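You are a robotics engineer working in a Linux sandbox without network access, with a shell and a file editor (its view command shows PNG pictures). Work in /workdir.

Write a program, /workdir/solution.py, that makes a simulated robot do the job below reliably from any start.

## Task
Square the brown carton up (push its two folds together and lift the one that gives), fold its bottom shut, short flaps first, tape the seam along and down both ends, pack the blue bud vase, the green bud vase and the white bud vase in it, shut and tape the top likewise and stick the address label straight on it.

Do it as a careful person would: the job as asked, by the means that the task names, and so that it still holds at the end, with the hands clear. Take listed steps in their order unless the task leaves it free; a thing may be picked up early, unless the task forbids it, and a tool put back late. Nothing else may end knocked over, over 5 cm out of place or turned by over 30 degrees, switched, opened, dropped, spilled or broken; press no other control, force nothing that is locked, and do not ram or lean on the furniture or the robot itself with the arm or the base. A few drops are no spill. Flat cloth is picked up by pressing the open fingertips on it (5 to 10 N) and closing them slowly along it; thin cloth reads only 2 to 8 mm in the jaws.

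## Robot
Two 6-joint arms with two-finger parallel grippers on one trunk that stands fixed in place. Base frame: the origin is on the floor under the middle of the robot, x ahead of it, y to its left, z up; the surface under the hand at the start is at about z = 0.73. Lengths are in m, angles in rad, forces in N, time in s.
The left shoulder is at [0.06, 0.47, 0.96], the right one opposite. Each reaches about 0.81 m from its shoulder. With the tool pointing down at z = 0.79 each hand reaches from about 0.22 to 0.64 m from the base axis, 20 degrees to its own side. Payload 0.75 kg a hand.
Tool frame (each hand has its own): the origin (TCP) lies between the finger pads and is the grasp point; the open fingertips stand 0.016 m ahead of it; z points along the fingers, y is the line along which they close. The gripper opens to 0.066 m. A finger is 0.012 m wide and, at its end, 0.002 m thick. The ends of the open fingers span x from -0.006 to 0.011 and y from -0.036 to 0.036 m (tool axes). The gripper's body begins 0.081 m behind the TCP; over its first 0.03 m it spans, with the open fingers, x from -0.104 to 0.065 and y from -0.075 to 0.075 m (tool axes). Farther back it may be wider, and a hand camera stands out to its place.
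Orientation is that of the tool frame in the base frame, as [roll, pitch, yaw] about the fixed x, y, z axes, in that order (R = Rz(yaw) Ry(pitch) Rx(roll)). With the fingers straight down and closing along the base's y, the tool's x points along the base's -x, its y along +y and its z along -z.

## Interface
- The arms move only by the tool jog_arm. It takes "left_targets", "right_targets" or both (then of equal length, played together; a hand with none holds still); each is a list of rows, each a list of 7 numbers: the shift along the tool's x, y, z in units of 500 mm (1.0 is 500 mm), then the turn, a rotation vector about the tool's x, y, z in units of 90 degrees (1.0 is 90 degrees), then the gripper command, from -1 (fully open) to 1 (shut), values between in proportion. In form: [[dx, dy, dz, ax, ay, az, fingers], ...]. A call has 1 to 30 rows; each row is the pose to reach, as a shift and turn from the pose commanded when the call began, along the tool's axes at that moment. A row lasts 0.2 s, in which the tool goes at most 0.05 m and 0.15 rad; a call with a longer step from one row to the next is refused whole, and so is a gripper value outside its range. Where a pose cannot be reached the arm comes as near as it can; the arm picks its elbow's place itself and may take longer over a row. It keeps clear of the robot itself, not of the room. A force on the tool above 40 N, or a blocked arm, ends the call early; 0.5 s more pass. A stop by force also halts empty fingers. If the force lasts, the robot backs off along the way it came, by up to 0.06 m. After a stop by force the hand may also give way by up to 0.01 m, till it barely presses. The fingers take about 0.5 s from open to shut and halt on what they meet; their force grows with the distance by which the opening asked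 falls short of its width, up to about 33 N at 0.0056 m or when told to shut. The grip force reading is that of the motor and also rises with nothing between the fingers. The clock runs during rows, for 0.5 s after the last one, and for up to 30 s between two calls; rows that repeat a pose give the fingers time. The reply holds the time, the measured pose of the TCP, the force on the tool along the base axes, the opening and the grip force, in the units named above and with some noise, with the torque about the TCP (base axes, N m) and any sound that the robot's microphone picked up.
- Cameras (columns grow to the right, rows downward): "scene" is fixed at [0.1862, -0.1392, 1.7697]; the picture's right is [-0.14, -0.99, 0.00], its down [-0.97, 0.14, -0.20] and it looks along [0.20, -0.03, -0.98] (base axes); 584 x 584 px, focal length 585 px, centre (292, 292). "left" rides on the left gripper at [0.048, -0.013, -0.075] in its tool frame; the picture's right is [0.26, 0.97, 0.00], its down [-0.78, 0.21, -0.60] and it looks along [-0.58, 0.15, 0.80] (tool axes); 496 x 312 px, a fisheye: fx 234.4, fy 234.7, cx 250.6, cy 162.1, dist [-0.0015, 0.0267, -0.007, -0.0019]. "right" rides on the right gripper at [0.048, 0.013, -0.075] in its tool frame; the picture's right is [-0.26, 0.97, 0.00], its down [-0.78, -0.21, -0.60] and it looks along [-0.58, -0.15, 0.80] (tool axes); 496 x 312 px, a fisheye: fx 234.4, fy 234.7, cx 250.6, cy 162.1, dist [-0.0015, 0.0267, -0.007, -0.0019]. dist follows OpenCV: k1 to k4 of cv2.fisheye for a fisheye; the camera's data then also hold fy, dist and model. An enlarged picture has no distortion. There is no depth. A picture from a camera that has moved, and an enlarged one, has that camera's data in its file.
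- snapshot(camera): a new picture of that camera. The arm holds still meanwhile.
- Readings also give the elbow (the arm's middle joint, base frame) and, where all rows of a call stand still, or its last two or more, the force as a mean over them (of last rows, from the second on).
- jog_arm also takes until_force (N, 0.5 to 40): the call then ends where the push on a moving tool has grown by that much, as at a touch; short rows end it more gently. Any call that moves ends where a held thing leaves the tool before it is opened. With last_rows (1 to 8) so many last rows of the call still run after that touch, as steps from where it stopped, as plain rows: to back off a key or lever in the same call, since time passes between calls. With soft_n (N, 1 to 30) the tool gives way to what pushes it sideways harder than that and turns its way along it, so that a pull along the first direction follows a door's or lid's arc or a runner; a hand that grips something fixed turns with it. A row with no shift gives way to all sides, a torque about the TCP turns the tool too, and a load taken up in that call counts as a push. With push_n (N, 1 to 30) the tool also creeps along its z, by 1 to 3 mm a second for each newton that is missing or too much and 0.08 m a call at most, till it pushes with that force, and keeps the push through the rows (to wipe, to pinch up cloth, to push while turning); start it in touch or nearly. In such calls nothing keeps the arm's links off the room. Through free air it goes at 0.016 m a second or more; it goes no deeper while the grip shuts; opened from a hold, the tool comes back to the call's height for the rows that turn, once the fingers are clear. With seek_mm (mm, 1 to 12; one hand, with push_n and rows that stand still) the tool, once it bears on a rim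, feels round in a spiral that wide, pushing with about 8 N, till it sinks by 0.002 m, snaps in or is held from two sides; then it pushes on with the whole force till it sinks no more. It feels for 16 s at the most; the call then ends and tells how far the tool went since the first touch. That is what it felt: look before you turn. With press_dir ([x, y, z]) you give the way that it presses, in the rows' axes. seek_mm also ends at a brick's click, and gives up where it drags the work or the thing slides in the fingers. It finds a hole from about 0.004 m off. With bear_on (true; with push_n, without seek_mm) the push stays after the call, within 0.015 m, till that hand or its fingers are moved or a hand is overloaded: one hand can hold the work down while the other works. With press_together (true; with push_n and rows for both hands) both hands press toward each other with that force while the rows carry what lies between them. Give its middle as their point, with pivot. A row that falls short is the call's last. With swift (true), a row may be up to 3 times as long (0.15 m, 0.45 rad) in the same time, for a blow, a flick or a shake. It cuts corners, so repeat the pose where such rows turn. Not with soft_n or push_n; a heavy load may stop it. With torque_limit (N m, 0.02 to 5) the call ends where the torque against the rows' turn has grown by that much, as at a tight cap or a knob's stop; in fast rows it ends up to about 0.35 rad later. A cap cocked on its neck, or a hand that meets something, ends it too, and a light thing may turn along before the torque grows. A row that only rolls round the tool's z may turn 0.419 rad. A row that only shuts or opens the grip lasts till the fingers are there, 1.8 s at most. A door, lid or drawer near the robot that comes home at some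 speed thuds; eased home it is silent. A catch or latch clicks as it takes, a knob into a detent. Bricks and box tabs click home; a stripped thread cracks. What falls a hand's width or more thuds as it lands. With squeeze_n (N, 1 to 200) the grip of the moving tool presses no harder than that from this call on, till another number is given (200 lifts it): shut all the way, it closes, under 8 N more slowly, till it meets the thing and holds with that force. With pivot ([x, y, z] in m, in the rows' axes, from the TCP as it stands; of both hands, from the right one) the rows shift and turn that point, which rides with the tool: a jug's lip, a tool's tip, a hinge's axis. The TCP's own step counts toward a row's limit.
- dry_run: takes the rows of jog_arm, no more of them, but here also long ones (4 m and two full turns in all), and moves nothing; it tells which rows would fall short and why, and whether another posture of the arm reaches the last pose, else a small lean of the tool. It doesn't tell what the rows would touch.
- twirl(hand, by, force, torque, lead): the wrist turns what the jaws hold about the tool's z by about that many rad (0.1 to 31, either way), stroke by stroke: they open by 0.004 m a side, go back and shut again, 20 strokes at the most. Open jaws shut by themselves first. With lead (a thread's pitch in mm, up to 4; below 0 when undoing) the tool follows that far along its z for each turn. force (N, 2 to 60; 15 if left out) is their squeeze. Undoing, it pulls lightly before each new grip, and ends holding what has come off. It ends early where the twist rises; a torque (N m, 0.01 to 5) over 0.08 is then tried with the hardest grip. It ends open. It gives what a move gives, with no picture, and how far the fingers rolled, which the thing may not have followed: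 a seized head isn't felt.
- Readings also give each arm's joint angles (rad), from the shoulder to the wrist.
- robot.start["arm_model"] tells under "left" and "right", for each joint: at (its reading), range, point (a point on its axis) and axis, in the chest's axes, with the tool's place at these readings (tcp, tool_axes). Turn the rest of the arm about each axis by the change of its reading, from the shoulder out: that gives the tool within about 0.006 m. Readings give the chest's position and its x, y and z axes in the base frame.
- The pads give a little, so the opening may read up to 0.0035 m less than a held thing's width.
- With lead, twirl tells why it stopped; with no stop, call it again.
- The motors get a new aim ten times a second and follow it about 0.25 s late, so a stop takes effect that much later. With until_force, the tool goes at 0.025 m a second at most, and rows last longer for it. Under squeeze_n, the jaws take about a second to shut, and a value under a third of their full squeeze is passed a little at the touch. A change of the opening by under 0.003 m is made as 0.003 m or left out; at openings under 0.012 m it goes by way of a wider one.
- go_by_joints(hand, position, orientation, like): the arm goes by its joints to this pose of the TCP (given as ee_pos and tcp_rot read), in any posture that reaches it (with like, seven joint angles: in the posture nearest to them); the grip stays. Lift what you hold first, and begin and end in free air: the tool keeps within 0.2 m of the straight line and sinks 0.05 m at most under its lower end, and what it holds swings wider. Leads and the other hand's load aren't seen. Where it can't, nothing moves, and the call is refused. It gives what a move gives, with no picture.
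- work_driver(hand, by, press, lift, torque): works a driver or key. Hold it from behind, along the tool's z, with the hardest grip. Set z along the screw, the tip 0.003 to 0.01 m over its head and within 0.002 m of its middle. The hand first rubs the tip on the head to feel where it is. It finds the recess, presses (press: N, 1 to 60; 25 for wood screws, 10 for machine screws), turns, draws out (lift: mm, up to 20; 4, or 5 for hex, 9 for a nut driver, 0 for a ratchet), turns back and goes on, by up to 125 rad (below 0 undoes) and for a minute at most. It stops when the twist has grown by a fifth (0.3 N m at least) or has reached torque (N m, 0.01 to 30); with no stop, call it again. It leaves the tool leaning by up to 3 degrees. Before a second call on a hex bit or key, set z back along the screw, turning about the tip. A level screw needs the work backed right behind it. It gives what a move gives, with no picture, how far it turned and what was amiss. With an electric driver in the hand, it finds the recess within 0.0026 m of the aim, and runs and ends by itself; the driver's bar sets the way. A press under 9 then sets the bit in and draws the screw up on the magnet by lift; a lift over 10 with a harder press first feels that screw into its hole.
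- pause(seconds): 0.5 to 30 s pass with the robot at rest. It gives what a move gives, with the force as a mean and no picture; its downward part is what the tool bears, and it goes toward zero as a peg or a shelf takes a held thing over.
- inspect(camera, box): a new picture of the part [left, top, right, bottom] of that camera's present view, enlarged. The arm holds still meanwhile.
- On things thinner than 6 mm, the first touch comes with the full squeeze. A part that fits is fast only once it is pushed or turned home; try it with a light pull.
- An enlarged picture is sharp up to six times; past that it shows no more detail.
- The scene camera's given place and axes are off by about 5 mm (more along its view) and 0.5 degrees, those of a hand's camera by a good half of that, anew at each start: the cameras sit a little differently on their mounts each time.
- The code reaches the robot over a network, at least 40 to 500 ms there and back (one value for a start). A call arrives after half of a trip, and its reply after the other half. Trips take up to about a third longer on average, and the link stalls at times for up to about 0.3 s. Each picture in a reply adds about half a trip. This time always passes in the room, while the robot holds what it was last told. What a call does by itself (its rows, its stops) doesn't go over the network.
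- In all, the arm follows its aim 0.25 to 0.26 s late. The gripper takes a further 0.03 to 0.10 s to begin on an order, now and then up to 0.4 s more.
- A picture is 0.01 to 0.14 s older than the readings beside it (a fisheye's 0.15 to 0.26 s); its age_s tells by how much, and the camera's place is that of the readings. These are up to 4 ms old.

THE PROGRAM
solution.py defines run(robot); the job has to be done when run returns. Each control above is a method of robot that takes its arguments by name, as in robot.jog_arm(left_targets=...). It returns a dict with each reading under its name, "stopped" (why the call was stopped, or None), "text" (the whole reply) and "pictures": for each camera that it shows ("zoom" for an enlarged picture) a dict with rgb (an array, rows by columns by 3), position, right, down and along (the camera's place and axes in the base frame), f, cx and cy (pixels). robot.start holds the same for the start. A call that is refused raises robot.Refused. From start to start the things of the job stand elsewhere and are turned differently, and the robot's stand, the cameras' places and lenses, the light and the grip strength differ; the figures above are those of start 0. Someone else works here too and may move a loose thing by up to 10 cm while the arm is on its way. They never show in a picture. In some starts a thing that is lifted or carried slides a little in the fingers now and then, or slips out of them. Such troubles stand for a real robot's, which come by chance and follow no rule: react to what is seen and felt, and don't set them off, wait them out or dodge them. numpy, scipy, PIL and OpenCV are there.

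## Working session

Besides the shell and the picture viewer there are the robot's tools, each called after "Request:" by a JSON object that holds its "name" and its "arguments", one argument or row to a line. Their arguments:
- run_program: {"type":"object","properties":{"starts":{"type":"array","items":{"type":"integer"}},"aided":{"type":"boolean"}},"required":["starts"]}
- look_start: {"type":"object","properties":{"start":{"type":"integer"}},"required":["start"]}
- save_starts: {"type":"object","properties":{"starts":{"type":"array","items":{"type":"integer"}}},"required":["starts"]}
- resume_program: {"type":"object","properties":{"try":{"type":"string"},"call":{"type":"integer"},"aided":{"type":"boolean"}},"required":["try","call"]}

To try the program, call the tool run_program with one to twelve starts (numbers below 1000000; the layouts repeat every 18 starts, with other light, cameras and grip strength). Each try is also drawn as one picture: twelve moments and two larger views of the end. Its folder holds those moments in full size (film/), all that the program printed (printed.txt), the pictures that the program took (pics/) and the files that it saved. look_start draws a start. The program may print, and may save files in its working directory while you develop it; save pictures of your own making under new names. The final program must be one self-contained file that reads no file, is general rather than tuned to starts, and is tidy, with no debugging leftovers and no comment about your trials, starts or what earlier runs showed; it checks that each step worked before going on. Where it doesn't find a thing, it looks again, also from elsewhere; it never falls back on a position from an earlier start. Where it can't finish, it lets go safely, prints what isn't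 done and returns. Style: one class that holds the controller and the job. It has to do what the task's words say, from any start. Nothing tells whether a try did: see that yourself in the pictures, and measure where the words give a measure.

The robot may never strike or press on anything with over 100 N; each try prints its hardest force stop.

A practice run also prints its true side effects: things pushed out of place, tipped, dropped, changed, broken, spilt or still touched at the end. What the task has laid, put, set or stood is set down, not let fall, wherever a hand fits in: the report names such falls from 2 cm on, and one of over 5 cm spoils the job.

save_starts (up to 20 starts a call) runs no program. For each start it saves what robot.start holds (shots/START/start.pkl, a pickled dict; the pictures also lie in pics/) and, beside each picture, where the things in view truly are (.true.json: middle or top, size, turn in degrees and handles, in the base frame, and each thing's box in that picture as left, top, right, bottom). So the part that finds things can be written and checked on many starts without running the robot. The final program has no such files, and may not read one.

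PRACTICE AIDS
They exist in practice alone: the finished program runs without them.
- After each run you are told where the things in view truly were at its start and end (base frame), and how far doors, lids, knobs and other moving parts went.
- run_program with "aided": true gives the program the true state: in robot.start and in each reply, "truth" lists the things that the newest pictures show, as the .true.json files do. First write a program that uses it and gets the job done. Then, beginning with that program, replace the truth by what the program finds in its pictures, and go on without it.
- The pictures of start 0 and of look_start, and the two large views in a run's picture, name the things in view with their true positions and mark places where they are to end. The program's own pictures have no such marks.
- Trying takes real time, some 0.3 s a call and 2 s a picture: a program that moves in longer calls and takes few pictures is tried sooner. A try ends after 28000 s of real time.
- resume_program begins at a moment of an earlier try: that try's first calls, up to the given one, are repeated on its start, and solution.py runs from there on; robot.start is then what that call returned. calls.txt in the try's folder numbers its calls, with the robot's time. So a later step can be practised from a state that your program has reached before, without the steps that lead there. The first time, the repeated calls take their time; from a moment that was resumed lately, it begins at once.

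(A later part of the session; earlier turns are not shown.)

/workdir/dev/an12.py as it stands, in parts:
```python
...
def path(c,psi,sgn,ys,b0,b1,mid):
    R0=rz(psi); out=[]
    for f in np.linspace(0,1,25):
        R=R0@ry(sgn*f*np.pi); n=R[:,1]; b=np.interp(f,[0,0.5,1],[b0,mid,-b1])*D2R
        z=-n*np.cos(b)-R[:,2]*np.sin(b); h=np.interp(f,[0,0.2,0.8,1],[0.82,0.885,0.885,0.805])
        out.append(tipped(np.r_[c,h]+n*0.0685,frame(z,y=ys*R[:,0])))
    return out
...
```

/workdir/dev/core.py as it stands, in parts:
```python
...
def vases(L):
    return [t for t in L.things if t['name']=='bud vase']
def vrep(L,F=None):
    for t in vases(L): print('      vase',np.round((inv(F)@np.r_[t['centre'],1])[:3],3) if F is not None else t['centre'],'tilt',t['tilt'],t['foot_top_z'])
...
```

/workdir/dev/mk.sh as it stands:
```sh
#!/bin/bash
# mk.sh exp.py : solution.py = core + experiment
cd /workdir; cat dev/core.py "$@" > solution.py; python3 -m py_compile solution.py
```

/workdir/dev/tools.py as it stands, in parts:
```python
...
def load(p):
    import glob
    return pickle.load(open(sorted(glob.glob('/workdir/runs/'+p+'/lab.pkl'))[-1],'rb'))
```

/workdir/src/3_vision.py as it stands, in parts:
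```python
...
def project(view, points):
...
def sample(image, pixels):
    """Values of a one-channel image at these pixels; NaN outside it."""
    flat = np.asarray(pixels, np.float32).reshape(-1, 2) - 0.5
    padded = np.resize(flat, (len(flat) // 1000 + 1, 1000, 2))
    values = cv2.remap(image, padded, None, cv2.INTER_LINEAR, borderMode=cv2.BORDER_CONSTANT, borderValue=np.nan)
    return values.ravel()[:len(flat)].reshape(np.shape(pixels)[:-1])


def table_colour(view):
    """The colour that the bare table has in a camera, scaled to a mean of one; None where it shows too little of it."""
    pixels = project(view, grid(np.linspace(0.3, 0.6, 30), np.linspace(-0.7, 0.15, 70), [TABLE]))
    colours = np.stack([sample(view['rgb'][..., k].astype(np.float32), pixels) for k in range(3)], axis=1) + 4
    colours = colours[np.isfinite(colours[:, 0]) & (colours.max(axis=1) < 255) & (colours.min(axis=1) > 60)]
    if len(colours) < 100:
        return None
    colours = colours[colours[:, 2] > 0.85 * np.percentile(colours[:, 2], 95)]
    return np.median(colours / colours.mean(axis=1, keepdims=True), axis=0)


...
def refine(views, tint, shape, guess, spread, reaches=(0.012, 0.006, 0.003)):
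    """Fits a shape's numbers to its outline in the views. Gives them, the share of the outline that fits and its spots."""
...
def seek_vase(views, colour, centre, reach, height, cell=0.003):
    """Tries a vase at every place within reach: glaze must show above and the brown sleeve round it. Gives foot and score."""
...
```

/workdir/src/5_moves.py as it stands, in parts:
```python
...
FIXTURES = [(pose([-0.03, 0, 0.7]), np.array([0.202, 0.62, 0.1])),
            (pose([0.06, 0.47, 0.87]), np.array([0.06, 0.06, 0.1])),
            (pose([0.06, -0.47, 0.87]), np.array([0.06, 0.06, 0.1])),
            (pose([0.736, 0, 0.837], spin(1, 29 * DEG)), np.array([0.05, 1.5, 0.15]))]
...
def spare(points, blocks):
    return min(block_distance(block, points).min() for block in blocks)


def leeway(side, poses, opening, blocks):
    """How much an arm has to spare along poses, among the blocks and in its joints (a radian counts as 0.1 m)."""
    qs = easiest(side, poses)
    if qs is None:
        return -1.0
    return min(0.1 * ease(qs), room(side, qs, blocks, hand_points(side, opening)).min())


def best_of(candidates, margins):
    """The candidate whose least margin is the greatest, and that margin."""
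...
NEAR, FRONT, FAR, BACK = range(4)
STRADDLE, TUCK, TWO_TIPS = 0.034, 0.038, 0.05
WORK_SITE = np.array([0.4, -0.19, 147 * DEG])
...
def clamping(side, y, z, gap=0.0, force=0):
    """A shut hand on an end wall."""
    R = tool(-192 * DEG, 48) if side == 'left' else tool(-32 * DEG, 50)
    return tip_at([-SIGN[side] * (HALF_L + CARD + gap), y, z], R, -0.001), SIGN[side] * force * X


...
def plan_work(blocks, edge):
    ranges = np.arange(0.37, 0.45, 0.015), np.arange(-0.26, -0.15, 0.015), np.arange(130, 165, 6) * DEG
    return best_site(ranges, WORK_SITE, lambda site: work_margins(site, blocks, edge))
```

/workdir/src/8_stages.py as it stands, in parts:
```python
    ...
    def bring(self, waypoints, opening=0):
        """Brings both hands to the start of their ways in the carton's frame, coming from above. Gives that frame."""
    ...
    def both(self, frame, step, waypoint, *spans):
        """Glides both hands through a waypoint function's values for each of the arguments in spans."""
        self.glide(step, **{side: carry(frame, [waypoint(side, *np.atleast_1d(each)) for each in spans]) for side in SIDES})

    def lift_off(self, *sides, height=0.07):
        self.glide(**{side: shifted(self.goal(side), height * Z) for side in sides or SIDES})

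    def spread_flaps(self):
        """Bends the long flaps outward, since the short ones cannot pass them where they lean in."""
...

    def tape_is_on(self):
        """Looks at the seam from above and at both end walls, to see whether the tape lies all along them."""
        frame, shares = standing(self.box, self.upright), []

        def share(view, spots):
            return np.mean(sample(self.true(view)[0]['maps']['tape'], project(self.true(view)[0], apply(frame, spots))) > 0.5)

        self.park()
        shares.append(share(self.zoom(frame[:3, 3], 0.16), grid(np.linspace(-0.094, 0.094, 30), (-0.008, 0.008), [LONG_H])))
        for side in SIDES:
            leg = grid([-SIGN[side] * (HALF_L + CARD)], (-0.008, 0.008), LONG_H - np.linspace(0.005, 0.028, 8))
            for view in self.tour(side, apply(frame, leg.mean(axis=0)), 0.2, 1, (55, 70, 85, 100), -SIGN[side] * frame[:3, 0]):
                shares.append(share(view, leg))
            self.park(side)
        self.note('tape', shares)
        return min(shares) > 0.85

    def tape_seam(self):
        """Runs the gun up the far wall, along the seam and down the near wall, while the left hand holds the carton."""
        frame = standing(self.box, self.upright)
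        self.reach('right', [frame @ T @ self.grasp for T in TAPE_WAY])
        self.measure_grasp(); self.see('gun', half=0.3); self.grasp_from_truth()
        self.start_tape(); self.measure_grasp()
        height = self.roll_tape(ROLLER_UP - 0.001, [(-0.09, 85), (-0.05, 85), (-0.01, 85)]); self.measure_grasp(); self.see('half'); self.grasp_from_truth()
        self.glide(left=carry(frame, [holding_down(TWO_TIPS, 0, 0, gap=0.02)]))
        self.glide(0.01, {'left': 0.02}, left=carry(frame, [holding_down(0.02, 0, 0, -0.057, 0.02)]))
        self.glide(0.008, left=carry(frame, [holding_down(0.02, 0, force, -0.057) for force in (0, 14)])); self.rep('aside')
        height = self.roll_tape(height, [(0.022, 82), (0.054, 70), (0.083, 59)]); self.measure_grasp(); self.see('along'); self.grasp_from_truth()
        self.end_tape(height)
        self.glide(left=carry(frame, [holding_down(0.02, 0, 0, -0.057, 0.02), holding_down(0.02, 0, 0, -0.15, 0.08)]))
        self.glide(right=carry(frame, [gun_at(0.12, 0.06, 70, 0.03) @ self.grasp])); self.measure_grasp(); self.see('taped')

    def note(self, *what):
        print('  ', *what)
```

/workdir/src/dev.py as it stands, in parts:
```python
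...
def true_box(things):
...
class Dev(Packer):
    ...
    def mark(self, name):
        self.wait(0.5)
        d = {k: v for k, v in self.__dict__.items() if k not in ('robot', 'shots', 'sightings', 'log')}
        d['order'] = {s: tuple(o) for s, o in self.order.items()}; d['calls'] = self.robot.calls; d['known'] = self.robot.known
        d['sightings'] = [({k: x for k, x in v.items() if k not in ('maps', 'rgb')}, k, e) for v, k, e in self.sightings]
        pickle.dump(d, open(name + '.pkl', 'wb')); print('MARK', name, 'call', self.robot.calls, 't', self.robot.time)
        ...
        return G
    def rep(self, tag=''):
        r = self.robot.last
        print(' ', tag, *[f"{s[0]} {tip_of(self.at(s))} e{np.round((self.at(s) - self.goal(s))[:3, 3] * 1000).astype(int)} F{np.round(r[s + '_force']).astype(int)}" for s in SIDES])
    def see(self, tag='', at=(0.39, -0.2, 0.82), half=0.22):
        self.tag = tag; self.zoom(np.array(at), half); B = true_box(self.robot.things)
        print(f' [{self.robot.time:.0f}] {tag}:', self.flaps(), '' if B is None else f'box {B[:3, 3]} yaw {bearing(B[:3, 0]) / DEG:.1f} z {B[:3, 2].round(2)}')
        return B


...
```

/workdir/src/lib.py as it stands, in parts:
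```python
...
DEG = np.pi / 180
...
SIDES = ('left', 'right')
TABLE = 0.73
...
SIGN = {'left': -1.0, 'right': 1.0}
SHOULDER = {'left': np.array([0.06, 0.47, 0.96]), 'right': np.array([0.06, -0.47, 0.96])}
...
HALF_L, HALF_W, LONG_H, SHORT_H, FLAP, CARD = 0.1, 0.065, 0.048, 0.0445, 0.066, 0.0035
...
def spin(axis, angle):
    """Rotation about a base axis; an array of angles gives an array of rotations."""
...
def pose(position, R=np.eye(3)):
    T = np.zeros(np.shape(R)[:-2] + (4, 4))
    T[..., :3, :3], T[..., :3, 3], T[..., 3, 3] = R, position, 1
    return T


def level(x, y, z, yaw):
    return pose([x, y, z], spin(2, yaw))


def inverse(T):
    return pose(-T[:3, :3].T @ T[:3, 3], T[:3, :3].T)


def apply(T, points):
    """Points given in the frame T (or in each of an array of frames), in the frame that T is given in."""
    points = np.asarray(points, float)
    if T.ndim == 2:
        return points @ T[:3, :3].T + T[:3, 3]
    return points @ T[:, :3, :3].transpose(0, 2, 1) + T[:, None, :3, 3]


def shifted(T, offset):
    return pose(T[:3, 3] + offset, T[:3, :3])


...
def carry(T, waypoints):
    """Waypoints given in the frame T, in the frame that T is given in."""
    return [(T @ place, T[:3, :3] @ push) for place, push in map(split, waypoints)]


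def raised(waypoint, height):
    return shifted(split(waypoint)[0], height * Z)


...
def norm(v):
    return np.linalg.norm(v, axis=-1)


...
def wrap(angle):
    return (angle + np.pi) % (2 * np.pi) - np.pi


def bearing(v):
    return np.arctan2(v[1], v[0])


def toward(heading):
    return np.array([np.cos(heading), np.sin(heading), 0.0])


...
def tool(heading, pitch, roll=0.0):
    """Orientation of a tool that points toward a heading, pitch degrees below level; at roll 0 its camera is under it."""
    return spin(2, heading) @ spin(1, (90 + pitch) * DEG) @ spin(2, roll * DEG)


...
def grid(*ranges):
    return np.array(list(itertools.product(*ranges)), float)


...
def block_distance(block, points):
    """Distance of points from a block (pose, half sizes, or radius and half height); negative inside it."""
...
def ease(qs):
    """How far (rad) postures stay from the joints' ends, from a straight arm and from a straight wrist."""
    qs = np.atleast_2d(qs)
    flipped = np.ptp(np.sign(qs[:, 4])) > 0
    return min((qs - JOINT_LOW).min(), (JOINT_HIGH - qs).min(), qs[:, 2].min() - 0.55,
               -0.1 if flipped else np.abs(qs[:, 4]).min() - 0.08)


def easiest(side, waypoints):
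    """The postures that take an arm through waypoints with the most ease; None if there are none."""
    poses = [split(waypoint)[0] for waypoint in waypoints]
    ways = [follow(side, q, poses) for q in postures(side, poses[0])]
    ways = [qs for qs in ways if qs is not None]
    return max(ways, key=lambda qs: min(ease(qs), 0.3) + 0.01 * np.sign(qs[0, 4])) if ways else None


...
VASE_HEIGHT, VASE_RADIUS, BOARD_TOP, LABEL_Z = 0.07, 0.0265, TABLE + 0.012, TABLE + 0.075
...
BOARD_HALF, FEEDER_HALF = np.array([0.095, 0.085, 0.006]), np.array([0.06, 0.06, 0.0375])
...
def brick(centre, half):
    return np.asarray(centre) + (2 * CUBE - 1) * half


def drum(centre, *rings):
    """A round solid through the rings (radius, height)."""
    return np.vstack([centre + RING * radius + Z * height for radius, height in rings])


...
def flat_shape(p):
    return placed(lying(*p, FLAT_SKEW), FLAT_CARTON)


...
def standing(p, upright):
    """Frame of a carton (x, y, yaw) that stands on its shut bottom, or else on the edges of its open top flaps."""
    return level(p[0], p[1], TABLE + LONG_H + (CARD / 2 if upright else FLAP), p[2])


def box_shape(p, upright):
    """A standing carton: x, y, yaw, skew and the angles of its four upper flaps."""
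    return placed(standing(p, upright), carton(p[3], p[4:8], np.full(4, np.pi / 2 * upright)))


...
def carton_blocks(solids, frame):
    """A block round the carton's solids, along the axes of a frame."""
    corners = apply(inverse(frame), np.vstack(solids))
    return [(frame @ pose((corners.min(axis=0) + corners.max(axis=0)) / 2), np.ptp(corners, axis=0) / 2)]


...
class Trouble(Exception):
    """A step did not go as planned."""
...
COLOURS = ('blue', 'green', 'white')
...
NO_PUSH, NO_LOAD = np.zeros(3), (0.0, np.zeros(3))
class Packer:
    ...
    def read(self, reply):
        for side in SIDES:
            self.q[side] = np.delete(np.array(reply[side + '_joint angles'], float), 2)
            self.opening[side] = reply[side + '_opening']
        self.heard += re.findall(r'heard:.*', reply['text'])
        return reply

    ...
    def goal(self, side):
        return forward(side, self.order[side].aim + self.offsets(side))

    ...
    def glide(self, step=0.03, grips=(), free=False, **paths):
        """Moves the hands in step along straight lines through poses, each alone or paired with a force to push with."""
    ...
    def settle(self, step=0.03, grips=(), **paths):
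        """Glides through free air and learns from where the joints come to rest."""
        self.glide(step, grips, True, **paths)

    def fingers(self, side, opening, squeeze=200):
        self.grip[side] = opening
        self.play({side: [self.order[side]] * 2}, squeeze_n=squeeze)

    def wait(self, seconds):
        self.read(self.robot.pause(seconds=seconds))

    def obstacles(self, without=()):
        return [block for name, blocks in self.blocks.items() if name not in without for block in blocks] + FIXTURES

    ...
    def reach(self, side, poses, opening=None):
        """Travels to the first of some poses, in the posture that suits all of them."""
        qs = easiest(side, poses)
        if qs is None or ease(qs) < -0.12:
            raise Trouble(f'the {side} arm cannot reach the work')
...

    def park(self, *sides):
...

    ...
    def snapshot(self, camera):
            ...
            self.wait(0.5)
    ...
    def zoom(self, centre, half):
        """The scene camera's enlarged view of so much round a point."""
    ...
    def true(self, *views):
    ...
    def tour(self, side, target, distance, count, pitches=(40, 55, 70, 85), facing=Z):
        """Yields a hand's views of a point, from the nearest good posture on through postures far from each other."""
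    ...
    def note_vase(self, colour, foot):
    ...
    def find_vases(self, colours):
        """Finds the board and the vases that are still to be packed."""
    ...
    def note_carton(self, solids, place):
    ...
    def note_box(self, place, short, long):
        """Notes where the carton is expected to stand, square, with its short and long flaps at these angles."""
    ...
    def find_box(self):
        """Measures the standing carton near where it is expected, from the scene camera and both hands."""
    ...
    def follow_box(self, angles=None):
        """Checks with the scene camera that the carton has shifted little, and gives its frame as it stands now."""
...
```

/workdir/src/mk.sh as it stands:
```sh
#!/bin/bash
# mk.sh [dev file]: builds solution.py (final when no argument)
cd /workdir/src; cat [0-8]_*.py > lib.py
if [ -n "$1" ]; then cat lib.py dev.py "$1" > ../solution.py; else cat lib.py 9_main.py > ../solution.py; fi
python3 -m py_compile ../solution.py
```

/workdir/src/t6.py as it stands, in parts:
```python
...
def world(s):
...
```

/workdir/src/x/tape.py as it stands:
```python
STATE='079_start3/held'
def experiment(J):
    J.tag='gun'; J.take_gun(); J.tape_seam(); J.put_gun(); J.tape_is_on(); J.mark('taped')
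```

View /workdir/view/a.png

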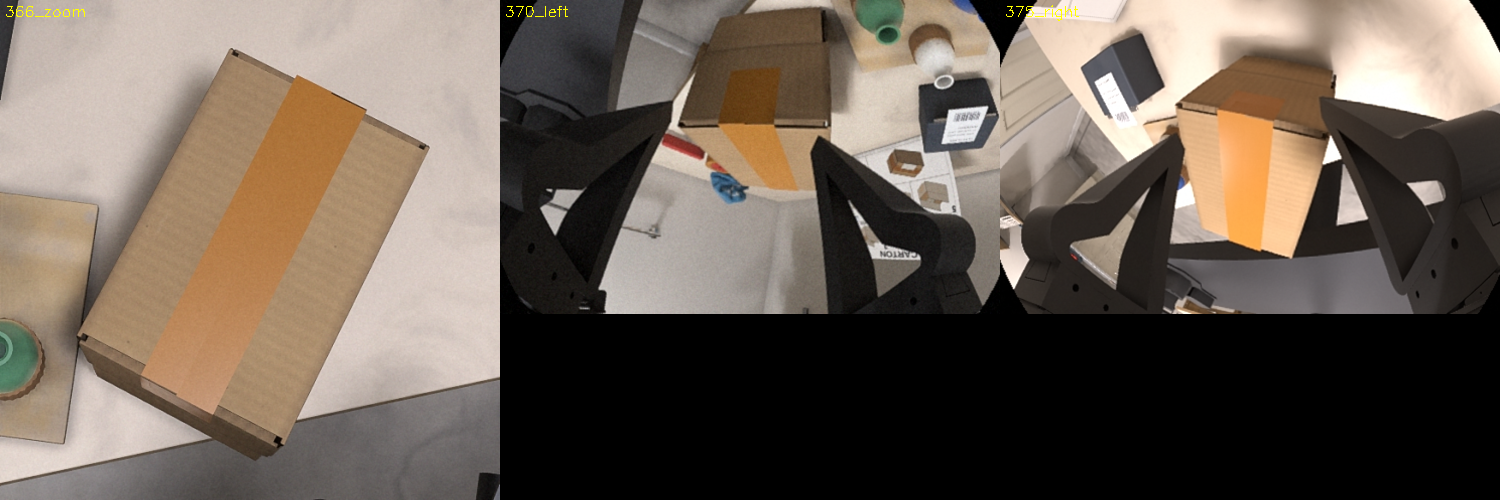

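```bash
cd /workdir; grep -n "^def " dev/core.py | tail -8; sed -n '/^def flip2/,$p' dev/core.py | awk 'f||/^def flip2/{c+=/^def flip2/; f=1} c>=2' | cut -c1-230 | head -70
```

```text
437:def flip2(L,N=10):
454:def wall_tip(P,R): return pose(np.asarray(P)-R@[-0.001,0,0.016],R)
455:def flip2(L,N=7,y=-0.005,z=0.803):
469:def vases(L):
471:def vrep(L,F=None):
473:def pack(L,depth=0.013):
494:def shove(L,site,psi1,N=6,z=0.785):
504:def label_grab(L,skew=-20):
def flip2(L,N=7,y=-0.005,z=0.803):
    F=top_frame(see(L)); R0=F[:3,:3]; t=R0[:,0]; c=(F[:3,3]+y*R0[:,1])[:2]; psi=np.arctan2(R0[1,0],R0[0,0])
    RL=tool(psi-np.pi-12*D2R,48*D2R,0); RR=tool(psi-32*D2R,50*D2R,0)
    def both(h,o=0,force=0,w=0):
        p=np.r_[c,h]+w*R0[:,1]; return (wall_tip(p+t*(0.1035+o),RL),-t*force),(wall_tip(p-t*(0.1035+o),RR),t*force)
    def go(steps,**k): P=[both(*a) for a in steps]; return L.go(left=[p[0] for p in P],right=[p[1] for p in P],**k)
    l,r=both(z+0.06,0.03)
    L.swing(left=l[0],right=r[0],grips=dict(left=1,right=1),near=dict(right=np.array([0.3,0.8,1.3,1,1.8,-2]))); print(L.q)
    l,r=both(z+0.01,0.022); L.air(left=l[0],right=r[0]); rep(L)
    l,r=both(z,0.012); L.air(left=l[0],right=r[0]); rep(L)
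    go([(z,0),(z,0,N)],step=0.004); rep(L); see(L); L.snap('left'); L.snap('right')
    go([(z+0.015,0,N,0.015),(z+0.055,0,N,0.005)],step=0.004); L.read(L.robot.pause(seconds=2)); rep(L); see(L)
    go([(0.845,0,N,-0.01),(0.82,0,N,0.015)],step=0.005); rep(L); see(L)
    go([(0.82,0,0,0.015),(0.82,0.02,0,0.015),(0.9,0.025,0,0.02)],step=0.008); rep(L); see(L)
def vases(L):
    return [t for t in L.things if t['name']=='bud vase']
def vrep(L,F=None):
    for t in vases(L): print('      vase',np.round((inv(F)@np.r_[t['centre'],1])[:3],3) if F is not None else t['centre'],'tilt',t['tilt'],t['foot_top_z'])
def pack(L,depth=0.013):
    F=top_frame(see(L)); psi=np.arctan2(F[1,0],F[0,0]); L.show(at=[0.37,0.1,0.78],half=0.2); vs=[np.array(t['centre']) for t in vases(L)]; print(vs)
    vs.sort(key=lambda v:v[1]); relay=np.array([0.33,-0.02,0.73])
    L.swing(right=pose([0.36,-0.3,1.0],down(0.5)),left=pose([0.34,0.1,0.98],down(-0.8)),grips=dict(left=-0.5,right=-0.5))
    H=lambda R: pose([0,0,0.07+0.016-depth],R)
    for k,(v,slot,lean,cam) in enumerate(zip(vs,[(0.055,0.0),(-0.01,0.03),(-0.01,-0.03)],[(-12,-4),(0,-8),(0,8)],[-1,-1,1])):
        T=pose(np.r_[v[:2],0.742])@H(down(-0.8))
        L.air(left=shifted(T,Z*0.07),grips=dict(left=-0.5)); L.air(left=shifted(T,Z*0.025)); L.snap('left'); L.air(left=T); L.fingers('left',1,squeeze_n=15); print('open',L.open['left'],L.last['left_grasp_force']); L.snap('left')
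        U=pose(relay)@H(down(-0.8))
        L.go(left=[shifted(T,Z*0.09),shifted(U,Z*0.09)]); L.air(left=shifted(U,Z*0.02)); L.show(at=relay,half=0.15); vrep(L); L.go(left=shifted(U,-Z*0.001),step=0.006); L.fingers('left',-0.5)
        L.go(left=[shifted(U,Z*0.07),pose([0.34,0.15,0.95],down(-0.8))]); L.show(at=relay,half=0.15); vrep(L)
        v=min((np.array(t['centre']) for t in vases(L)),key=lambda p:np.linalg.norm(p-relay))
        Rb=frame(-Z,x=F[:3,1]*cam); T=pose(np.r_[v[:2],0.73])@H(Rb)
        near=dict(right=np.array([1.0,0,1.5,0,1.2,0]))
        L.swing(right=shifted(T,Z*0.12),grips=dict(right=-0.5),near=near); print(L.q['right'])
        L.air(right=shifted(T,Z*0.025)); L.snap('right'); L.air(right=T); L.fingers('right',1,squeeze_n=15); print('open',L.open['right'],L.last['right_grasp_force']); L.snap('right')
        Rl=rot(F[:3,:3]@np.radians([-lean[1],lean[0],0])); base=(F@[slot[0],slot[1],0,1])[:3]; base[2]=0.7375+0.022*np.sin(np.hypot(*lean)*D2R)
        U=pose(base,Rl)@H(Rb); mid=pose(np.r_[F[:2,3],0.91])@H(Rb)
        L.go(right=[shifted(T,Z*0.08),pose(np.r_[T[:2,3]*0.7+mid[:2,3]*0.3,mid[2,3]],Rb),mid]); L.air(right=shifted(U,Z*0.08+0.5*np.r_[F[:2,3]-base[:2],0])); L.air(right=shifted(U,Z*0.055)); L.snap('right')
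        L.go(right=U,step=0.01); rep(L); L.snap('right'); vrep(L,F); L.fingers('right',-0.2); L.go(right=[shifted(U,Z*0.03),shifted(U,Z*0.11),pose([0.3,-0.35,1.0],Rb)])
        B=see(L,half=0.13); vrep(L,F)
def shove(L,site,psi1,N=6,z=0.785):
    F=top_frame(see(L)); c0=F[:2,3]; psi0=np.arctan2(F[1,0],F[0,0])
    def both(f,h,o=0,force=0):
        psi=psi0+(psi1-psi0)*f; t=rz(psi)[:,0]; p=np.r_[c0+(np.array(site)-c0)*f,h]
        return (wall_tip(p+t*(0.1035+o),tool(psi-np.pi-12*D2R,48*D2R,0)),-t*force),(wall_tip(p-t*(0.1035+o),tool(psi-32*D2R,50*D2R,0)),t*force)
    def go(steps,**k): P=[both(*a) for a in steps]; return L.go(left=[p[0] for p in P],right=[p[1] for p in P],**k)
    l,r=both(0,z+0.02,0.02); L.air(left=l[0],right=r[0])
    l,r=both(0,z,0.012); L.air(left=l[0],right=r[0]); rep(L)
    go([(0,z,0),(0,z,0,N)],step=0.004); go([(1,z,0,N)],step=0.008); rep(L)
    go([(1,z,0,0),(1,z,0.025),(1,0.93,0.03)],step=0.015); see(L)
def label_grab(L,skew=-20):
    L.show(at=[0.54,0.1,0.8],half=0.12); t=L.truth['address label']; a=(t['yaw']+90)*D2R; d=rz(a)[:,0]; P=np.array(t['centre'])-d*0.041
    R=tool(a+skew*D2R,32*D2R,-np.pi/2); T=pose(P-R[:,2]*0.016,R); h=rz(a+skew*D2R)[:,0]
    L.swing(left=shifted(T,Z*0.08-h*0.04),grips=dict(left=0.1),near=dict(left=np.array([0.9,0.3,1.8,0.5,0.5,-1.5]))); print(L.q['left'])
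    L.air(left=shifted(T,-h*0.04)); L.air(left=shifted(T,-h*0.02)); L.snap('left'); L.air(left=T); L.snap('left'); L.fingers('left',1); L.snap('left'); print(L.open)
    def lab(): L.show(at=tip_of(L.at('left'))+d*0.03,half=0.1); print([{k:v for k,v in o.items() if k!='box'} for o in L.things if 'address' in o['name']],tip_of(L.at('left')))
    lab(); L.go(left=shifted(T,Z*0.02-d*0.02),step=0.008); lab(); L.go(left=shifted(T,Z*0.08-d*0.09),step=0.015); lab(); L.snap('left')
```

```bash
cd /workdir/src; cat t6.py t10.py; python3 - <<'E'
s=open('5_moves.py').read()
s+='''

# Vases. A vase's frame lies in its foot, x toward the heading of the hand that holds it.

NECK_OPENING = 0.046
VASE_POINTS = drum(0 * Z, (VASE_RADIUS, 0), (VASE_RADIUS, 0.03))[::2]
# Where the vases go: close round the middle, so that the short flaps can be bent down past them. With each: the hand's
# heading and pitches, for its camera to stay inside the flaps, and the side from which the vase is slid into place.
SLOTS = [((-0.021, 0.034), 90, (80, 72, 64), (0.004, -0.007)), ((-0.021, -0.034), -90, (80, 72, 64), (0.004, 0.004)),
         ((0.024, 0.002), -90, (89,), (0.014, 0))]


def on_neck(pitch):
    R = tool(0, pitch)
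    return pose(0.0635 * Z - R @ [0.002, 0, 0.008], R)


def vase_frame(foot, heading):
    return level(*foot, heading)


def best_hold(side, foot, pitches, blocks):
    """The heading and pitch with which a hand best takes or leaves a vase, and the margin that it has."""
    def margins(hold):
        yield 0.03 - 0.004 * abs(wrap(hold[0] - ahead)) - 0.0004 * (pitches[0] - hold[1])
        yield leeway(side, [raised(vase_frame(foot, hold[0]) @ on_neck(hold[1]), up) for up in (0.06, 0)], NECK_OPENING, blocks)

    ahead = bearing(foot - SHOULDER[side])
    return best_of([(ahead + turn * DEG, pitch) for pitch in pitches for turn in (0, 20, -20, 45, -45, 80, -80)], margins)


def packing_way(slot, skew):
    """The vase's frames in the carton's frame, from above the flaps down into its slot."""
    (x, y), heading, _, (dx, dy) = slot
    floor, turn = CARD - LONG_H, spin(2, (heading + skew) * DEG)
    lean = -np.sign(x) * np.interp(abs(x + dx), [0.02, 0.04], [4, 10]) * DEG
    return [pose([x + dx, y + dy, floor + up], spin(1, lean) @ turn) for up in (0.185, 0.105, 0.05, 0.009)] + [
        pose([x, y, floor + 0.0015], spin(1, -np.sign(x) * 4 * DEG) @ turn)]
'''
open('5_moves.py','w').write(s)
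E
./mk.sh x/tape.py
```

```text
from t_util import *
GUNS={8:(0.424,-0.506,9),3:(0.47,-0.57,-10),7:(0.433,-0.633,11)}
def world(s):
    T=things(s); c=T['brown carton']; place=np.r_[np.array(c['centre'][:2])+0.065*toward(c['yaw']*DEG)[:2],c['yaw']*DEG]
    b=T['vase board']; l=T['address label']; B={'board':board_blocks([*b['centre'][:2],b['yaw']*DEG]),'feeder':feeder_blocks([*l['centre'][:2],(l['yaw']+90)*DEG])}
    for k,v in enumerate(T['vases']): B[k]=vase_blocks(np.r_[v['centre'][:2],BOARD_TOP])
    g=T.get('red tape gun'); g=(*g['centre'][:2],g['yaw']) if g else GUNS.get(s)
    if g: B['gun']=gun_blocks([*(np.array(g[:2])-(spin(2,g[2]*DEG)@[-0.1415,0.051,0])[:2]),g[2]*DEG])
    return place,B,T
if __name__=='__main__':
  for s in range(18):
    place,B,T=world(s); blocks=sum(B.values(),[])+FIXTURES; t0=time.time()
    site,m=plan_squaring(place,blocks); print(s,place[:2],round(place[2]/DEG),'->',site[:2],round(site[2]/DEG),np.array(list(squaring_margins(place,site,blocks))),'%.1fs'%(time.time()-t0))
from t6 import *
for s in range(18):
    place,B,T=world(s); edge=min(0.295,np.vstack(flat_shape(place))[:,0].min(), apply(B['board'][0][0],brick(0*Z,BOARD_HALF))[:,0].min())
    for slide in (0,0.04) if s in(0,3,4,7,11,12,14) else (0,):
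        blocks=[(shifted(T,Y*slide*(k in(0,1,2,'board'))),h) for k,b in B.items() for T,h in b]+FIXTURES; t0=time.time()
        site,m=plan_work(blocks,edge); print(s,slide,'%.3f'%edge,site[:2],round(site[2]/DEG),np.round(np.array(list(work_margins(site,blocks,edge)))*1000).astype(int),'%.1fs'%(time.time()-t0))
```

```bash
cd /workdir/src; cat >> 5_moves.py <<'E'


def plan_relay(foot, pitch, pitches, board, edge, blocks):
    """A free spot on the board or the table where the left hand can set a vase down for the right one."""
    def margins(spot):
        yield 0.03 - 0.02 * abs(spot[0] - 0.36) - 0.02 * abs(spot[1])
        inside = -block_distance((board[0], BOARD_HALF + Z), spot)
        yield (inside - 0.012) if inside > 0 else min(-inside - 0.02, spot[0] - edge - 0.02)
        yield spare(spot + 0.02 * Z + VASE_POINTS, blocks) - 0.005
        yield best_hold('right', spot, pitches, blocks)[1]
        yield best_hold('left', spot, (pitch,), blocks)[1]

    spots = grid(np.arange(0.3, 0.48, 0.015), np.arange(-0.12, 0.1, 0.015), [TABLE])
    spots[block_distance(board, spots + 0.005 * Z) < 0, 2] = BOARD_TOP
    return best_of(spots[np.argsort(norm(spots[:, :2] - [0.36, 0]))], margins)
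E
./mk.sh x/tape.py; cat > t16.py <<'E'
from t6 import *
import os
SITES=pickle.load(open('sites.pkl','rb')) if os.path.exists('sites.pkl') else {}
def setup(s):
    place,B,T=world(s); edge=min(0.295,np.vstack(flat_shape(place))[:,0].min(), apply(B['board'][0][0],brick(0*Z,BOARD_HALF))[:,0].min())
    slide=0.04*(s in(0,3,4,7,11,12,14))
    B={k:[(shifted(T_,Y*slide*(k in(0,1,2,'board'))),h) for T_,h in b] for k,b in B.items()}
    if s not in SITES: SITES[s]=plan_work(sum(B.values(),[])+FIXTURES,edge)[0]; pickle.dump(SITES,open('sites.pkl','wb'))
    return B,T,edge,SITES[s]
if __name__=='__main__':
  for s in range(18):
    B,T,edge,site=setup(s); t0=time.time()
    box=np.r_[site,np.pi/2,np.array([0,-12,0,-12])*DEG]; B['carton']=carton_blocks(box_shape(box,True),level(*site[:2],TABLE,site[2]))
    print(s,site[:2],round(site[2]/DEG),end=' ')
    for k in range(3):
        foot=B.pop(k)[0][0][:3,3]-0.022*Z; blocks=sum(B.values(),[])+FIXTURES
        hold,m=best_hold('right',foot,SLOTS[k][2],blocks); print('|',foot[:2],end=' ')
        if m>0.008: print('R',hold[1],round(m*1000),end=' ')
        else:
            lh,lm=best_hold('left',foot,(80,70,60),blocks); spot,sm=plan_relay(foot,lh[1],SLOTS[k][2],B['board'][0],edge,blocks); print('L',lh[1],round(lm*1000),spot,round(sm*1000),end=' ')
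        fr=standing(site,True)
        print([round(100*max(ease(q) if q is not None else -9 for q in [easiest('right',[fr@V@on_neck(p) for V in packing_way(SLOTS[k],sk)]) for sk in(0,-8,8)])) for p in SLOTS[k][2]],end=' ')
    print('%.0fs'%(time.time()-t0))
E
python3 t16.py
```

```text
0 [ 0.39 -0.19] 144 | [0.402 0.002] R 80 25 [19, 16, 15] | [0.395 0.098] R 64 24 [64, 45, 27] | [0.316 0.046] R 89 17 [73] 0s
1 [ 0.39 -0.18] 144 | [0.342 0.19 ] L 80 30 [0.435 0.    0.73 ] 18 [17, 15, 14] | [0.357 0.094] R 64 24 [65, 46, 27] | [0.431 0.152] L 80 30 [ 0.3   -0.015  0.73 ] 17 [71] 1s
2 [ 0.405 -0.185] 142 | [0.383 0.098] R 64 24 [17, 15, 14] | [0.388 0.002] R 80 15 [67, 47, 29] | [0.467 0.053] L 80 30 [0.375 0.    0.742] 15 [69] 0s
3 [ 0.405 -0.195] 144 | [0.38 0.09] R 64 24 [22, 19, 18] | [ 0.356 -0.004] R 72 21 [66, 47, 29] | [0.447 0.021] L 80 30 [0.36  0.    0.742] 15 [71] 0s
4 [ 0.385 -0.215] 144 | [0.444 0.068] R 64 23 [21, 18, 16] | [0.35  0.046] R 80 30 [60, 41, 25] | [ 0.414 -0.024] R 89 25 [77] 0s
5 [ 0.39 -0.18] 144 | [0.446 0.205] L 80 30 [0.375 0.03  0.73 ] 29 [17, 15, 14] | [0.352 0.222] L 80 30 [0.375 0.03  0.73 ] 29 [65, 46, 27] | [0.383 0.133] L 80 30 [0.33 0.03 0.73] 27 [71] 1s
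6 [ 0.39 -0.18] 144 | [0.432 0.086] R 64 15 [17, 15, 14] | [0.343 0.124] R 64 24 [65, 46, 27] | [0.353 0.03 ] R 89 12 [71] 0s
7 [ 0.39 -0.18] 144 | [0.431 0.029] R 72 25 [17, 15, 14] | [0.408 0.123] L 80 30 [0.405 0.015 0.742] 15 [65, 46, 27] | [0.339 0.058] L 80 30 [0.36  0.    0.742] 15 [71] 0s
8 [ 0.39 -0.18] 144 | [0.348 0.215] L 80 30 [0.315 0.015 0.73 ] 25 [17, 15, 14] | [0.331 0.12 ] R 64 24 [65, 46, 27] | [0.42 0.15] L 80 30 [0.315 0.015 0.73 ] 25 [71] 1s
9 [ 0.39 -0.18] 144 | [0.406 0.235] L 80 30 [0.375 0.03  0.73 ] 29 [17, 15, 14] | [0.31  0.224] L 80 30 [0.375 0.03  0.73 ] 29 [65, 46, 27] | [0.365 0.148] L 80 30 [0.33 0.03 0.73] 27 [71] 1s
10 [ 0.39 -0.18] 144 | [0.392 0.193] L 80 30 [0.3   0.015 0.73 ] 26 [17, 15, 14] | [0.295 0.196] L 80 30 [0.3   0.015 0.73 ] 26 [65, 46, 27] | [0.34  0.112] L 80 30 [0.315 0.015 0.73 ] 27 [71] 1s
11 [ 0.38  -0.205] 144 | [0.373 0.051] R 72 27 [19, 16, 15] | [0.371 0.147] L 80 30 [0.36  0.045 0.742] 15 [60, 41, 24] | [0.29  0.098] L 80 30 [0.315 0.045 0.742] 15 [77] 0s
12 [ 0.36 -0.22] 146 | [0.359 0.024] R 80 30 [21, 17, 15] | [0.364 0.12 ] R 64 21 [55, 37, 21] | [0.28  0.078] L 80 30 [0.36  0.015 0.742] 15 [73] 0s
13 [ 0.39 -0.18] 144 | [0.311 0.107] R 72 27 [17, 15, 14] | [0.346 0.018] R 80 22 [65, 46, 27] | [0.406 0.091] L 80 30 [0.345 0.    0.742] 15 [71] 0s
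14 [ 0.39 -0.18] 144 | [0.329 0.126] R 64 24 [17, 15, 14] | [0.323 0.03 ] R 80 29 [65, 46, 27] | [0.408 0.071] L 80 30 [0.36  0.015 0.742] 15 [71] 0s
15 [ 0.39 -0.18] 144 | [0.379 0.144] L 80 30 [ 0.3   -0.045  0.73 ] 14 [17, 15, 14] | [0.285 0.123] R 64 24 [65, 46, 27] | [0.348 0.053] L 80 30 [0.315 0.045 0.742] 15 [71] 1s
16 [ 0.39 -0.18] 144 | [0.313 0.179] L 80 30 [0.3   0.045 0.73 ] 27 [17, 15, 14] | [0.384 0.114] R 64 16 [65, 46, 27] | [0.405 0.206] L 80 30 [0.3   0.045 0.73 ] 27 [71] 1s
17 [ 0.41  -0.185] 142 | [0.439 0.109] L 80 30 [0.345 0.015 0.73 ] 24 [18, 16, 15] | [0.437 0.205] L 80 30 [0.345 0.015 0.73 ] 24 [66, 48, 30] | [0.356 0.158] L 80 30 [0.345 0.015 0.73 ] 24 [68] 1s
```

```bash
cd /workdir/src; python3 - <<'E'
s=open('8_stages.py').read()
a=s.index('    def tape_is_on'); b=s.index('    def tape_seam')
s=s[:a]+'''    def tape_is_on(self):
        """Looks at the seam and at both end walls, to see whether the tape stands out from the card all along them."""
        frame = standing(self.box, self.upright)

        def taped(view, spots):
            view = self.true(view)[0]
            middle, *sides = (np.log(colours_at(view, apply(frame, spots + y * Y))) for y in (0.012, -0.04, 0.04))
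            return np.mean(np.minimum(*(norm(middle - side) for side in sides)) > 0.1) > 0.85

        self.park()
        found = [taped(self.zoom(frame[:3, 3], 0.16), grid(np.linspace(-0.092, 0.092, 30), [0], [LONG_H]))]
        for side in SIDES:
            leg = grid([-SIGN[side] * (HALF_L + CARD)], [0], LONG_H - np.linspace(0.008, 0.03, 8))
            views = self.tour(side, apply(frame, leg[4]), 0.2, 2, (55, 70, 85, 100), -SIGN[side] * frame[:3, 0])
            found.append(any(taped(view, leg) for view in views))
            self.park(side)
        self.note('tape', found)
        return all(found)

'''+s[b:]
s=s.replace('''    def note(self''','''    # ------------------------------------------------------------ moving the standing carton

    def clamp(self, y, z, site):
        """Clamps the carton by its end walls and slides it to a site. Gives its frame there."""
        frame = self.bring({side: [clamping(side, y, z, 0.014), clamping(side, y, z)] for side in SIDES})
        self.both(frame, 0.004, clamping, (y, z), (y, z, 0, CLAMP))
        frames = [standing(place, self.upright) for place in np.linspace(self.box[:3], site, 6)]
        self.glide(0.008, **{side: [carry(each, [clamping(side, y, z, 0, CLAMP)])[0] for each in frames] for side in SIDES})
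        self.box[:3] = site
        self.note_carton(box_shape(self.box, self.upright), self.box)
        return frames[-1]

    def shove(self):
        """Brings the carton back to its site where it has strayed from it."""
        if norm(self.box[:2] - self.site[:2]) > 0.012 or abs(self.box[2] - self.site[2]) > 5 * DEG:
            z = 0.005 if self.upright else -0.041
            self.both(self.clamp(0, z, self.site), 0.012, clamping, (0, z), (0, z, 0.02), (0, z + 0.1, 0.025))
            self.find_box()

    def turn_over(self):
        """Lifts the carton by two spots under its centre of weight, so that it swings round between the fingertips."""
        frame = self.clamp(-0.005, -0.041, self.site)
        self.both(frame, 0.004, clamping, (0.01, -0.026, 0, CLAMP), (0, 0.014, 0, CLAMP))
        self.wait(2); self.see('hanging')
        self.both(frame, 0.005, clamping, (-0.015, 0.001, 0, CLAMP), (0.006, -0.024, 0, CLAMP))
        self.both(frame, 0.008, clamping, (0.006, -0.024), (0.006, -0.024, 0.02), (0.01, 0.06, 0.025))
        self.upright = True
        self.note_box(self.site, 0, 0)

    # ------------------------------------------------------------ packing

    def look_at_vase(self, side, colour):
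        """Measures a vase with the camera of the hand that is about to take it."""
        view = self.true(self.snapshot(side))
        foot, score = seek_vase(view, colour, self.vases[colour], 0.02, self.ground, 0.002)
        foot, share, _ = refine(view, colour, vase_shape, foot, [0.01, 0.01, 0.001], (0.005, 0.003))
        self.note('vase', colour, (foot - self.vases[colour]) * 1000, score, share)
        if score < 0.35 or share < 0.25:
            raise Trouble(f'the {colour} vase has been moved')
        self.note_vase(colour, foot)

    def take_vase(self, side, colour, heading, pitch):
        def hand(height):
            return raised(vase_frame(self.vases[colour], heading) @ on_neck(pitch), height)

        self.reach(side, [hand(0.06), hand(0)], NECK_OPENING)
        self.look_at_vase(side, colour)
        self.settle(0.012, **{side: hand(0.027)})
        self.look_at_vase(side, colour)
        self.settle(0.006, **{side: [hand(0.018), hand(0)]})
        self.fingers(side, 0, 20); self.snapshot(side)
        self.note('neck', self.opening[side])
        within = inverse(on_neck(pitch))
        self.load[side], self.carried[side] = (0.1, apply(within, 0.03 * Z)), apply(within, VASE_POINTS)
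        del self.blocks[colour]
        self.glide(0.01, **{side: hand(0.035)})
        self.check_vase(side)

    def check_vase(self, side):
        if not 0.016 < self.opening[side] < 0.026:
            raise Trouble('a vase is not in the fingers')

    def let_go(self, side, opening):
        self.load[side], self.carried[side] = NO_LOAD, np.zeros((0, 3))
        self.glide(**{side: self.goal(side)})
        self.fingers(side, opening)

    def relay(self, colour, pitches):
        """Has the left hand bring a vase within the right one's reach."""
        foot, blocks = self.vases[colour], self.obstacles([colour])
        (heading, pitch), _ = best_hold('left', foot, (80, 70, 60), blocks)
        spot, margin = plan_relay(foot, pitch, pitches, self.blocks['board'][0], self.edge, blocks)
        self.note('relay', spot, margin)
        if margin < 0:
            raise Trouble(f'there is no room to hand the {colour} vase on')
        self.take_vase('left', colour, heading, pitch)
        down = vase_frame(spot, best_hold('left', spot, (pitch,), blocks)[0][0]) @ on_neck(pitch)
        self.reach('left', [raised(down, 0.035), down])
        self.check_vase('left')
        self.settle(0.01, left=raised(down, 0.012))
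        self.glide(0.004, left=raised(down, -0.002))
        self.let_go('left', NECK_OPENING)
        self.lift_off('left')
        self.note_vase(colour, spot)
        self.park('left')

    def pack_vase(self, colour):
        slot = SLOTS[COLOURS.index(colour)]
        (heading, pitch), margin = best_hold('right', self.vases[colour], slot[2], self.obstacles([colour]))
        if margin < 0.01:
            self.relay(colour, slot[2])
            (heading, pitch), _ = best_hold('right', self.vases[colour], slot[2], self.obstacles([colour]))
        self.take_vase('right', colour, heading, pitch)

        def way(skew):
            return [standing(self.box, True) @ T @ on_neck(pitch) for T in packing_way(slot, skew)]

        skew = max((0, -5, 5, -10, 10), key=lambda each: min(ease(easiest('right', way(each))), 0.15) - 0.002 * abs(each))
        self.reach('right', way(skew))
        self.check_vase('right')
        self.follow_box(); self.snapshot('right')
        self.settle(0.012, right=way(skew)[1:3]); self.snapshot('right')
        self.glide(0.005, right=way(skew)[3:]); self.rep('down'); self.snapshot('right')
        self.let_go('right', 0.036)
        self.glide(0.01, right=[raised(way(skew)[-1], 0.02), shifted(way(skew)[2], -0.01 * standing(self.box, True)[:3, 0] * np.sign(slot[0][0]))])
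        self.lift_off('right', height=0.08); self.see('packed', half=0.14); self.vrep()

    def note(self''')
open('8_stages.py','w').write(s)
s=open('5_moves.py').read()
s=s.replace("STRADDLE, TUCK, TWO_TIPS = 0.034, 0.038, 0.05","STRADDLE, TUCK, TWO_TIPS, CLAMP = 0.034, 0.052, 0.05, 7")
open('5_moves.py','w').write(s)
s=open('3_vision.py').read()
s=s.replace('''def table_colour(view):''','''def colours_at(view, points):
    pixels = project(view, points)
    return np.stack([sample(view['rgb'][..., k].astype(np.float32), pixels) for k in range(3)], axis=1) + 4


def table_colour(view):''').replace('''    pixels = project(view, grid(np.linspace(0.3, 0.6, 30), np.linspace(-0.7, 0.15, 70), [TABLE]))
    colours = np.stack([sample(view['rgb'][..., k].astype(np.float32), pixels) for k in range(3)], axis=1) + 4
''','''    colours = colours_at(view, grid(np.linspace(0.3, 0.6, 30), np.linspace(-0.7, 0.15, 70), [TABLE]))
''')
open('3_vision.py','w').write(s)
s=open('dev.py').read()
s=s.replace("    def rep(self","""    def vrep(self):
        B = true_box(self.robot.things)
        if B is not None:
            if B[2, 2] < 0: return
            B = B @ pose(0 * Z, spin(2, np.pi * (B[:3, 0] @ toward(self.box[2]) < 0)))
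            print('    vases', *[(np.round(1000 * (apply(inverse(B), t['centre']) + (LONG_H - CARD / 2 - 0.035) * Z)).astype(int).tolist(), t['tilt']) for t in self.robot.things if t['name'] == 'bud vase'])
    def rep(self""")
open('dev.py','w').write(s)
E
cat > x/pack.py <<'E'
STATE='082_start3/taped'
def experiment(J):
    print(J.site); J.find_box(); J.turn_over(); J.see('flipped'); J.find_box(); J.spread_flaps(); J.find_box(); J.shove(); J.mark('upright')
    J.find_vases(COLOURS); J.park()
    for c in COLOURS: J.tag=c; J.pack_vase(c)
    J.park(); J.see('all',half=0.14); J.mark('packed')
E
./mk.sh x/pack.py
```

```text
(no output)
```

Request:
{"name": "resume_program", "arguments": {
  "try": "082_start3",
  "call": 329,
  "aided": true
}}

```text
start 3: the program ran to its end; ended at 673 s after 79 calls; force stops 0; side effects: none; picture: runs/083_start3/film.png
truly, at the start (base frame, m): bud vase middle [0.38, 0.05, 0.777], turned 71.0 degrees; brown carton inside top [0.447, -0.244, 0.798], turned -109.0 degrees; bud vase middle [0.356, -0.044, 0.777], turned 71.0 degrees; bud vase middle [0.447, -0.019, 0.777], turned 71.0 degrees; address label middle [0.59, 0.017, 0.805], turned -110.0 degrees; brown carton back bottom flap middle [0.368, -0.354, 0.74], turned to 0.0 degrees (shut 90.0, open 0.0); brown carton back wall middle [0.445, -0.38, 0.74], turned to 178.0 degrees (shut 90.0, open 0.0); brown carton front bottom flap middle [0.41, -0.231, 0.732], turned to 0.0 degrees (shut 90.0, open 0.0); brown carton left bottom flap middle [0.425, -0.199, 0.738], turned to 0.0 degrees (shut 90.0, open 0.0); brown carton left wall middle [0.498, -0.224, 0.738], turned to 2.0 degrees (shut 90.0, open 0.0); brown carton back top flap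 middle [0.522, -0.407, 0.74], turned to 0.0 degrees (shut 90.0, open 0.0); brown carton front top flap middle [0.564, -0.284, 0.732], turned to 0.0 degrees (shut 90.0, open 0.0); brown carton left top flap middle [0.571, -0.249, 0.738], turned to 0.0 degrees (shut 90.0, open 0.0); vase board middle [0.405, -0.01, 0.736], turned -109.0 degrees; red tape gun middle [0.47, -0.57, 0.759], turned -10.0 degrees
truly, at the end (base frame, m): brown carton middle [0.442, -0.138, 0.78], turned -37.0 degrees; bud vase middle [0.393, 0.086, 0.777], turned 71.0 degrees; brown carton inside top [0.401, -0.191, 0.738], turned -37.0 degrees; bud vase middle [0.369, -0.007, 0.777], turned 71.0 degrees; bud vase middle [0.46, 0.017, 0.777], turned 71.0 degrees; address label middle [0.59, 0.017, 0.805], turned -110.0 degrees; vase board middle [0.418, 0.027, 0.736], turned -109.0 degrees; brown carton front top flap middle [0.445, -0.133, 0.861], turned to -10.4 degrees (shut 90.0, open 0.0); brown carton left top flap middle [0.321, -0.13, 0.857], turned to 0.0 degrees (shut 90.0, open 0.0); brown carton left wall middle [0.321, -0.13, 0.78], turned to 89.3 degrees (shut 90.0, open 0.0); label feeder middle [0.62, 0.006, 0.767], turned -110.0 degrees; brown carton left bottom flap middle [0.347, -0.15, 0.736], turned to 89.9 degrees (shut 90.0, open 0.0); brown carton front bottom flap middle [0.422, -0.164, 0.732], turned to 90.2 degrees (shut 90.0, open 0.0); brown carton back top flap middle [0.358, -0.251, 0.861], turned to -11.2 degrees (shut 90.0, open 0.0); brown carton back bottom flap middle [0.382, -0.219, 0.732], turned to 90.1 degrees (shut 90.0, open 0.0); brown carton back wall middle [0.362, -0.245, 0.78], turned to 90.7 degrees (shut 90.0, open 0.0)
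truly, parts that move: brown carton back bottom flap turns from 90 (shut) to 0 (open) degrees: 0 at the start, 0 to 90.4 on the way, 90.1 at the end; brown carton back wall turns from 90 (shut) to 0 (open) degrees: 178 at the start, 90.7 to 178 on the way, 90.7 at the end; brown carton front bottom flap turns from 90 (shut) to 0 (open) degrees: 0 at the start, 0 to 90.4 on the way, 90.2 at the end; brown carton left bottom flap turns from 90 (shut) to 0 (open) degrees: 0 at the start, 0 to 90 on the way, 89.9 at the end; brown carton left wall turns from 90 (shut) to 0 (open) degrees: 2 at the start, 2 to 89.3 on the way, 89.3 at the end; brown carton back top flap turns from 90 (shut) to 0 (open) degrees: 0 at the start, -25.5 to 0.8 on the way, -11.2 at the end; brown carton front top flap turns from 90 (shut) to 0 (open) degrees: 0 at the start, -23.5 to 0.7 on the way, -10.4 at the end; brown carton left top flap turns from 90 (shut) to 0 (open) degrees: 0 at the start, 0 to 0 on the way, 0 at the end
[ 0.405 -0.195  2.513]
   box [ 0.394 -0.181] [140.962  88.963  89.825  85.384  89.43   85.212] 0.7288503253796096
   still [-0.466 -0.565] [-0.123  1.44   0.     0.     0.     0.   ] 0.9292035398230089
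 [596] hanging: bbf=90.3 btf=0.6 bw=90.7 ftf=0.7 lbf=89.9 ltf=0.0 lw=89.3 rbf=89.9 rtf=0.0 rw=89.3 box [ 0.402 -0.188  0.812] yaw -38.3 z [-0.03  0.    1.  ]
 [603] flipped: bbf=90.2 btf=0.6 bw=90.7 ftf=0.7 lbf=89.9 ltf=0.0 lw=89.3 rbf=89.9 rtf=0.0 rw=89.3 box [ 0.401 -0.194  0.78 ] yaw -37.3 z [-0.  0.  1.]
   box [ 0.407 -0.195] [142.546  90.152   1.994  -0.253   2.003   2.628] 0.9098901098901099
   still [-0.26  -0.222] [-0.027  0.645  0.    -0.222 -0.114 -0.217] 0.935064935064935
  spread l [ 0.433 -0.102  0.869] e[-13  -8  -1] F[  4 -28  -1] r [ 0.319 -0.256  0.87 ] e[-1  3  0] F[14 14 -1]
 [634] spread: bbf=90.2 btf=-21.2 bw=90.7 fbf=90.2 ftf=-21.8 lbf=89.9 ltf=0.0 lw=89.3 rtf=0.0 box [ 0.395 -0.195  0.78 ] yaw -35.9 z [ 0. -0.  1.]
   box [ 0.408 -0.193] [142.707  90.162   1.937 -11.912   1.578  -8.318] 0.8620689655172413
MARK upright call 398 t 662.4
   vase blue [-20.16  -20.004  -0.001] 0.0 0.0
Traceback (most recent call last):
  File "solution.py", line 1847, in run
    try: experiment(job)
         ~~~~~~~~~~^^^^^
  File "solution.py", line 1855, in experiment
    for c in COLOURS: J.tag=c; J.pack_vase(c)
                               ~~~~~~~~~~~^^^
  File "solution.py", line 1719, in pack_vase
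    self.take_vase('right', colour, heading, pitch)
    ~~~~~~~~~~~~~~^^^^^^^^^^^^^^^^^^^^^^^^^^^^^^^^^
  File "solution.py", line 1673, in take_vase
    self.look_at_vase(side, colour)
    ~~~~~~~~~~~~~~~~~^^^^^^^^^^^^^^
  File "solution.py", line 1665, in look_at_vase
    raise Trouble(f'the {colour} vase has been moved')
<run_path>.Trouble: the blue vase has been moved

end 672.6 calls 408 real 55
```

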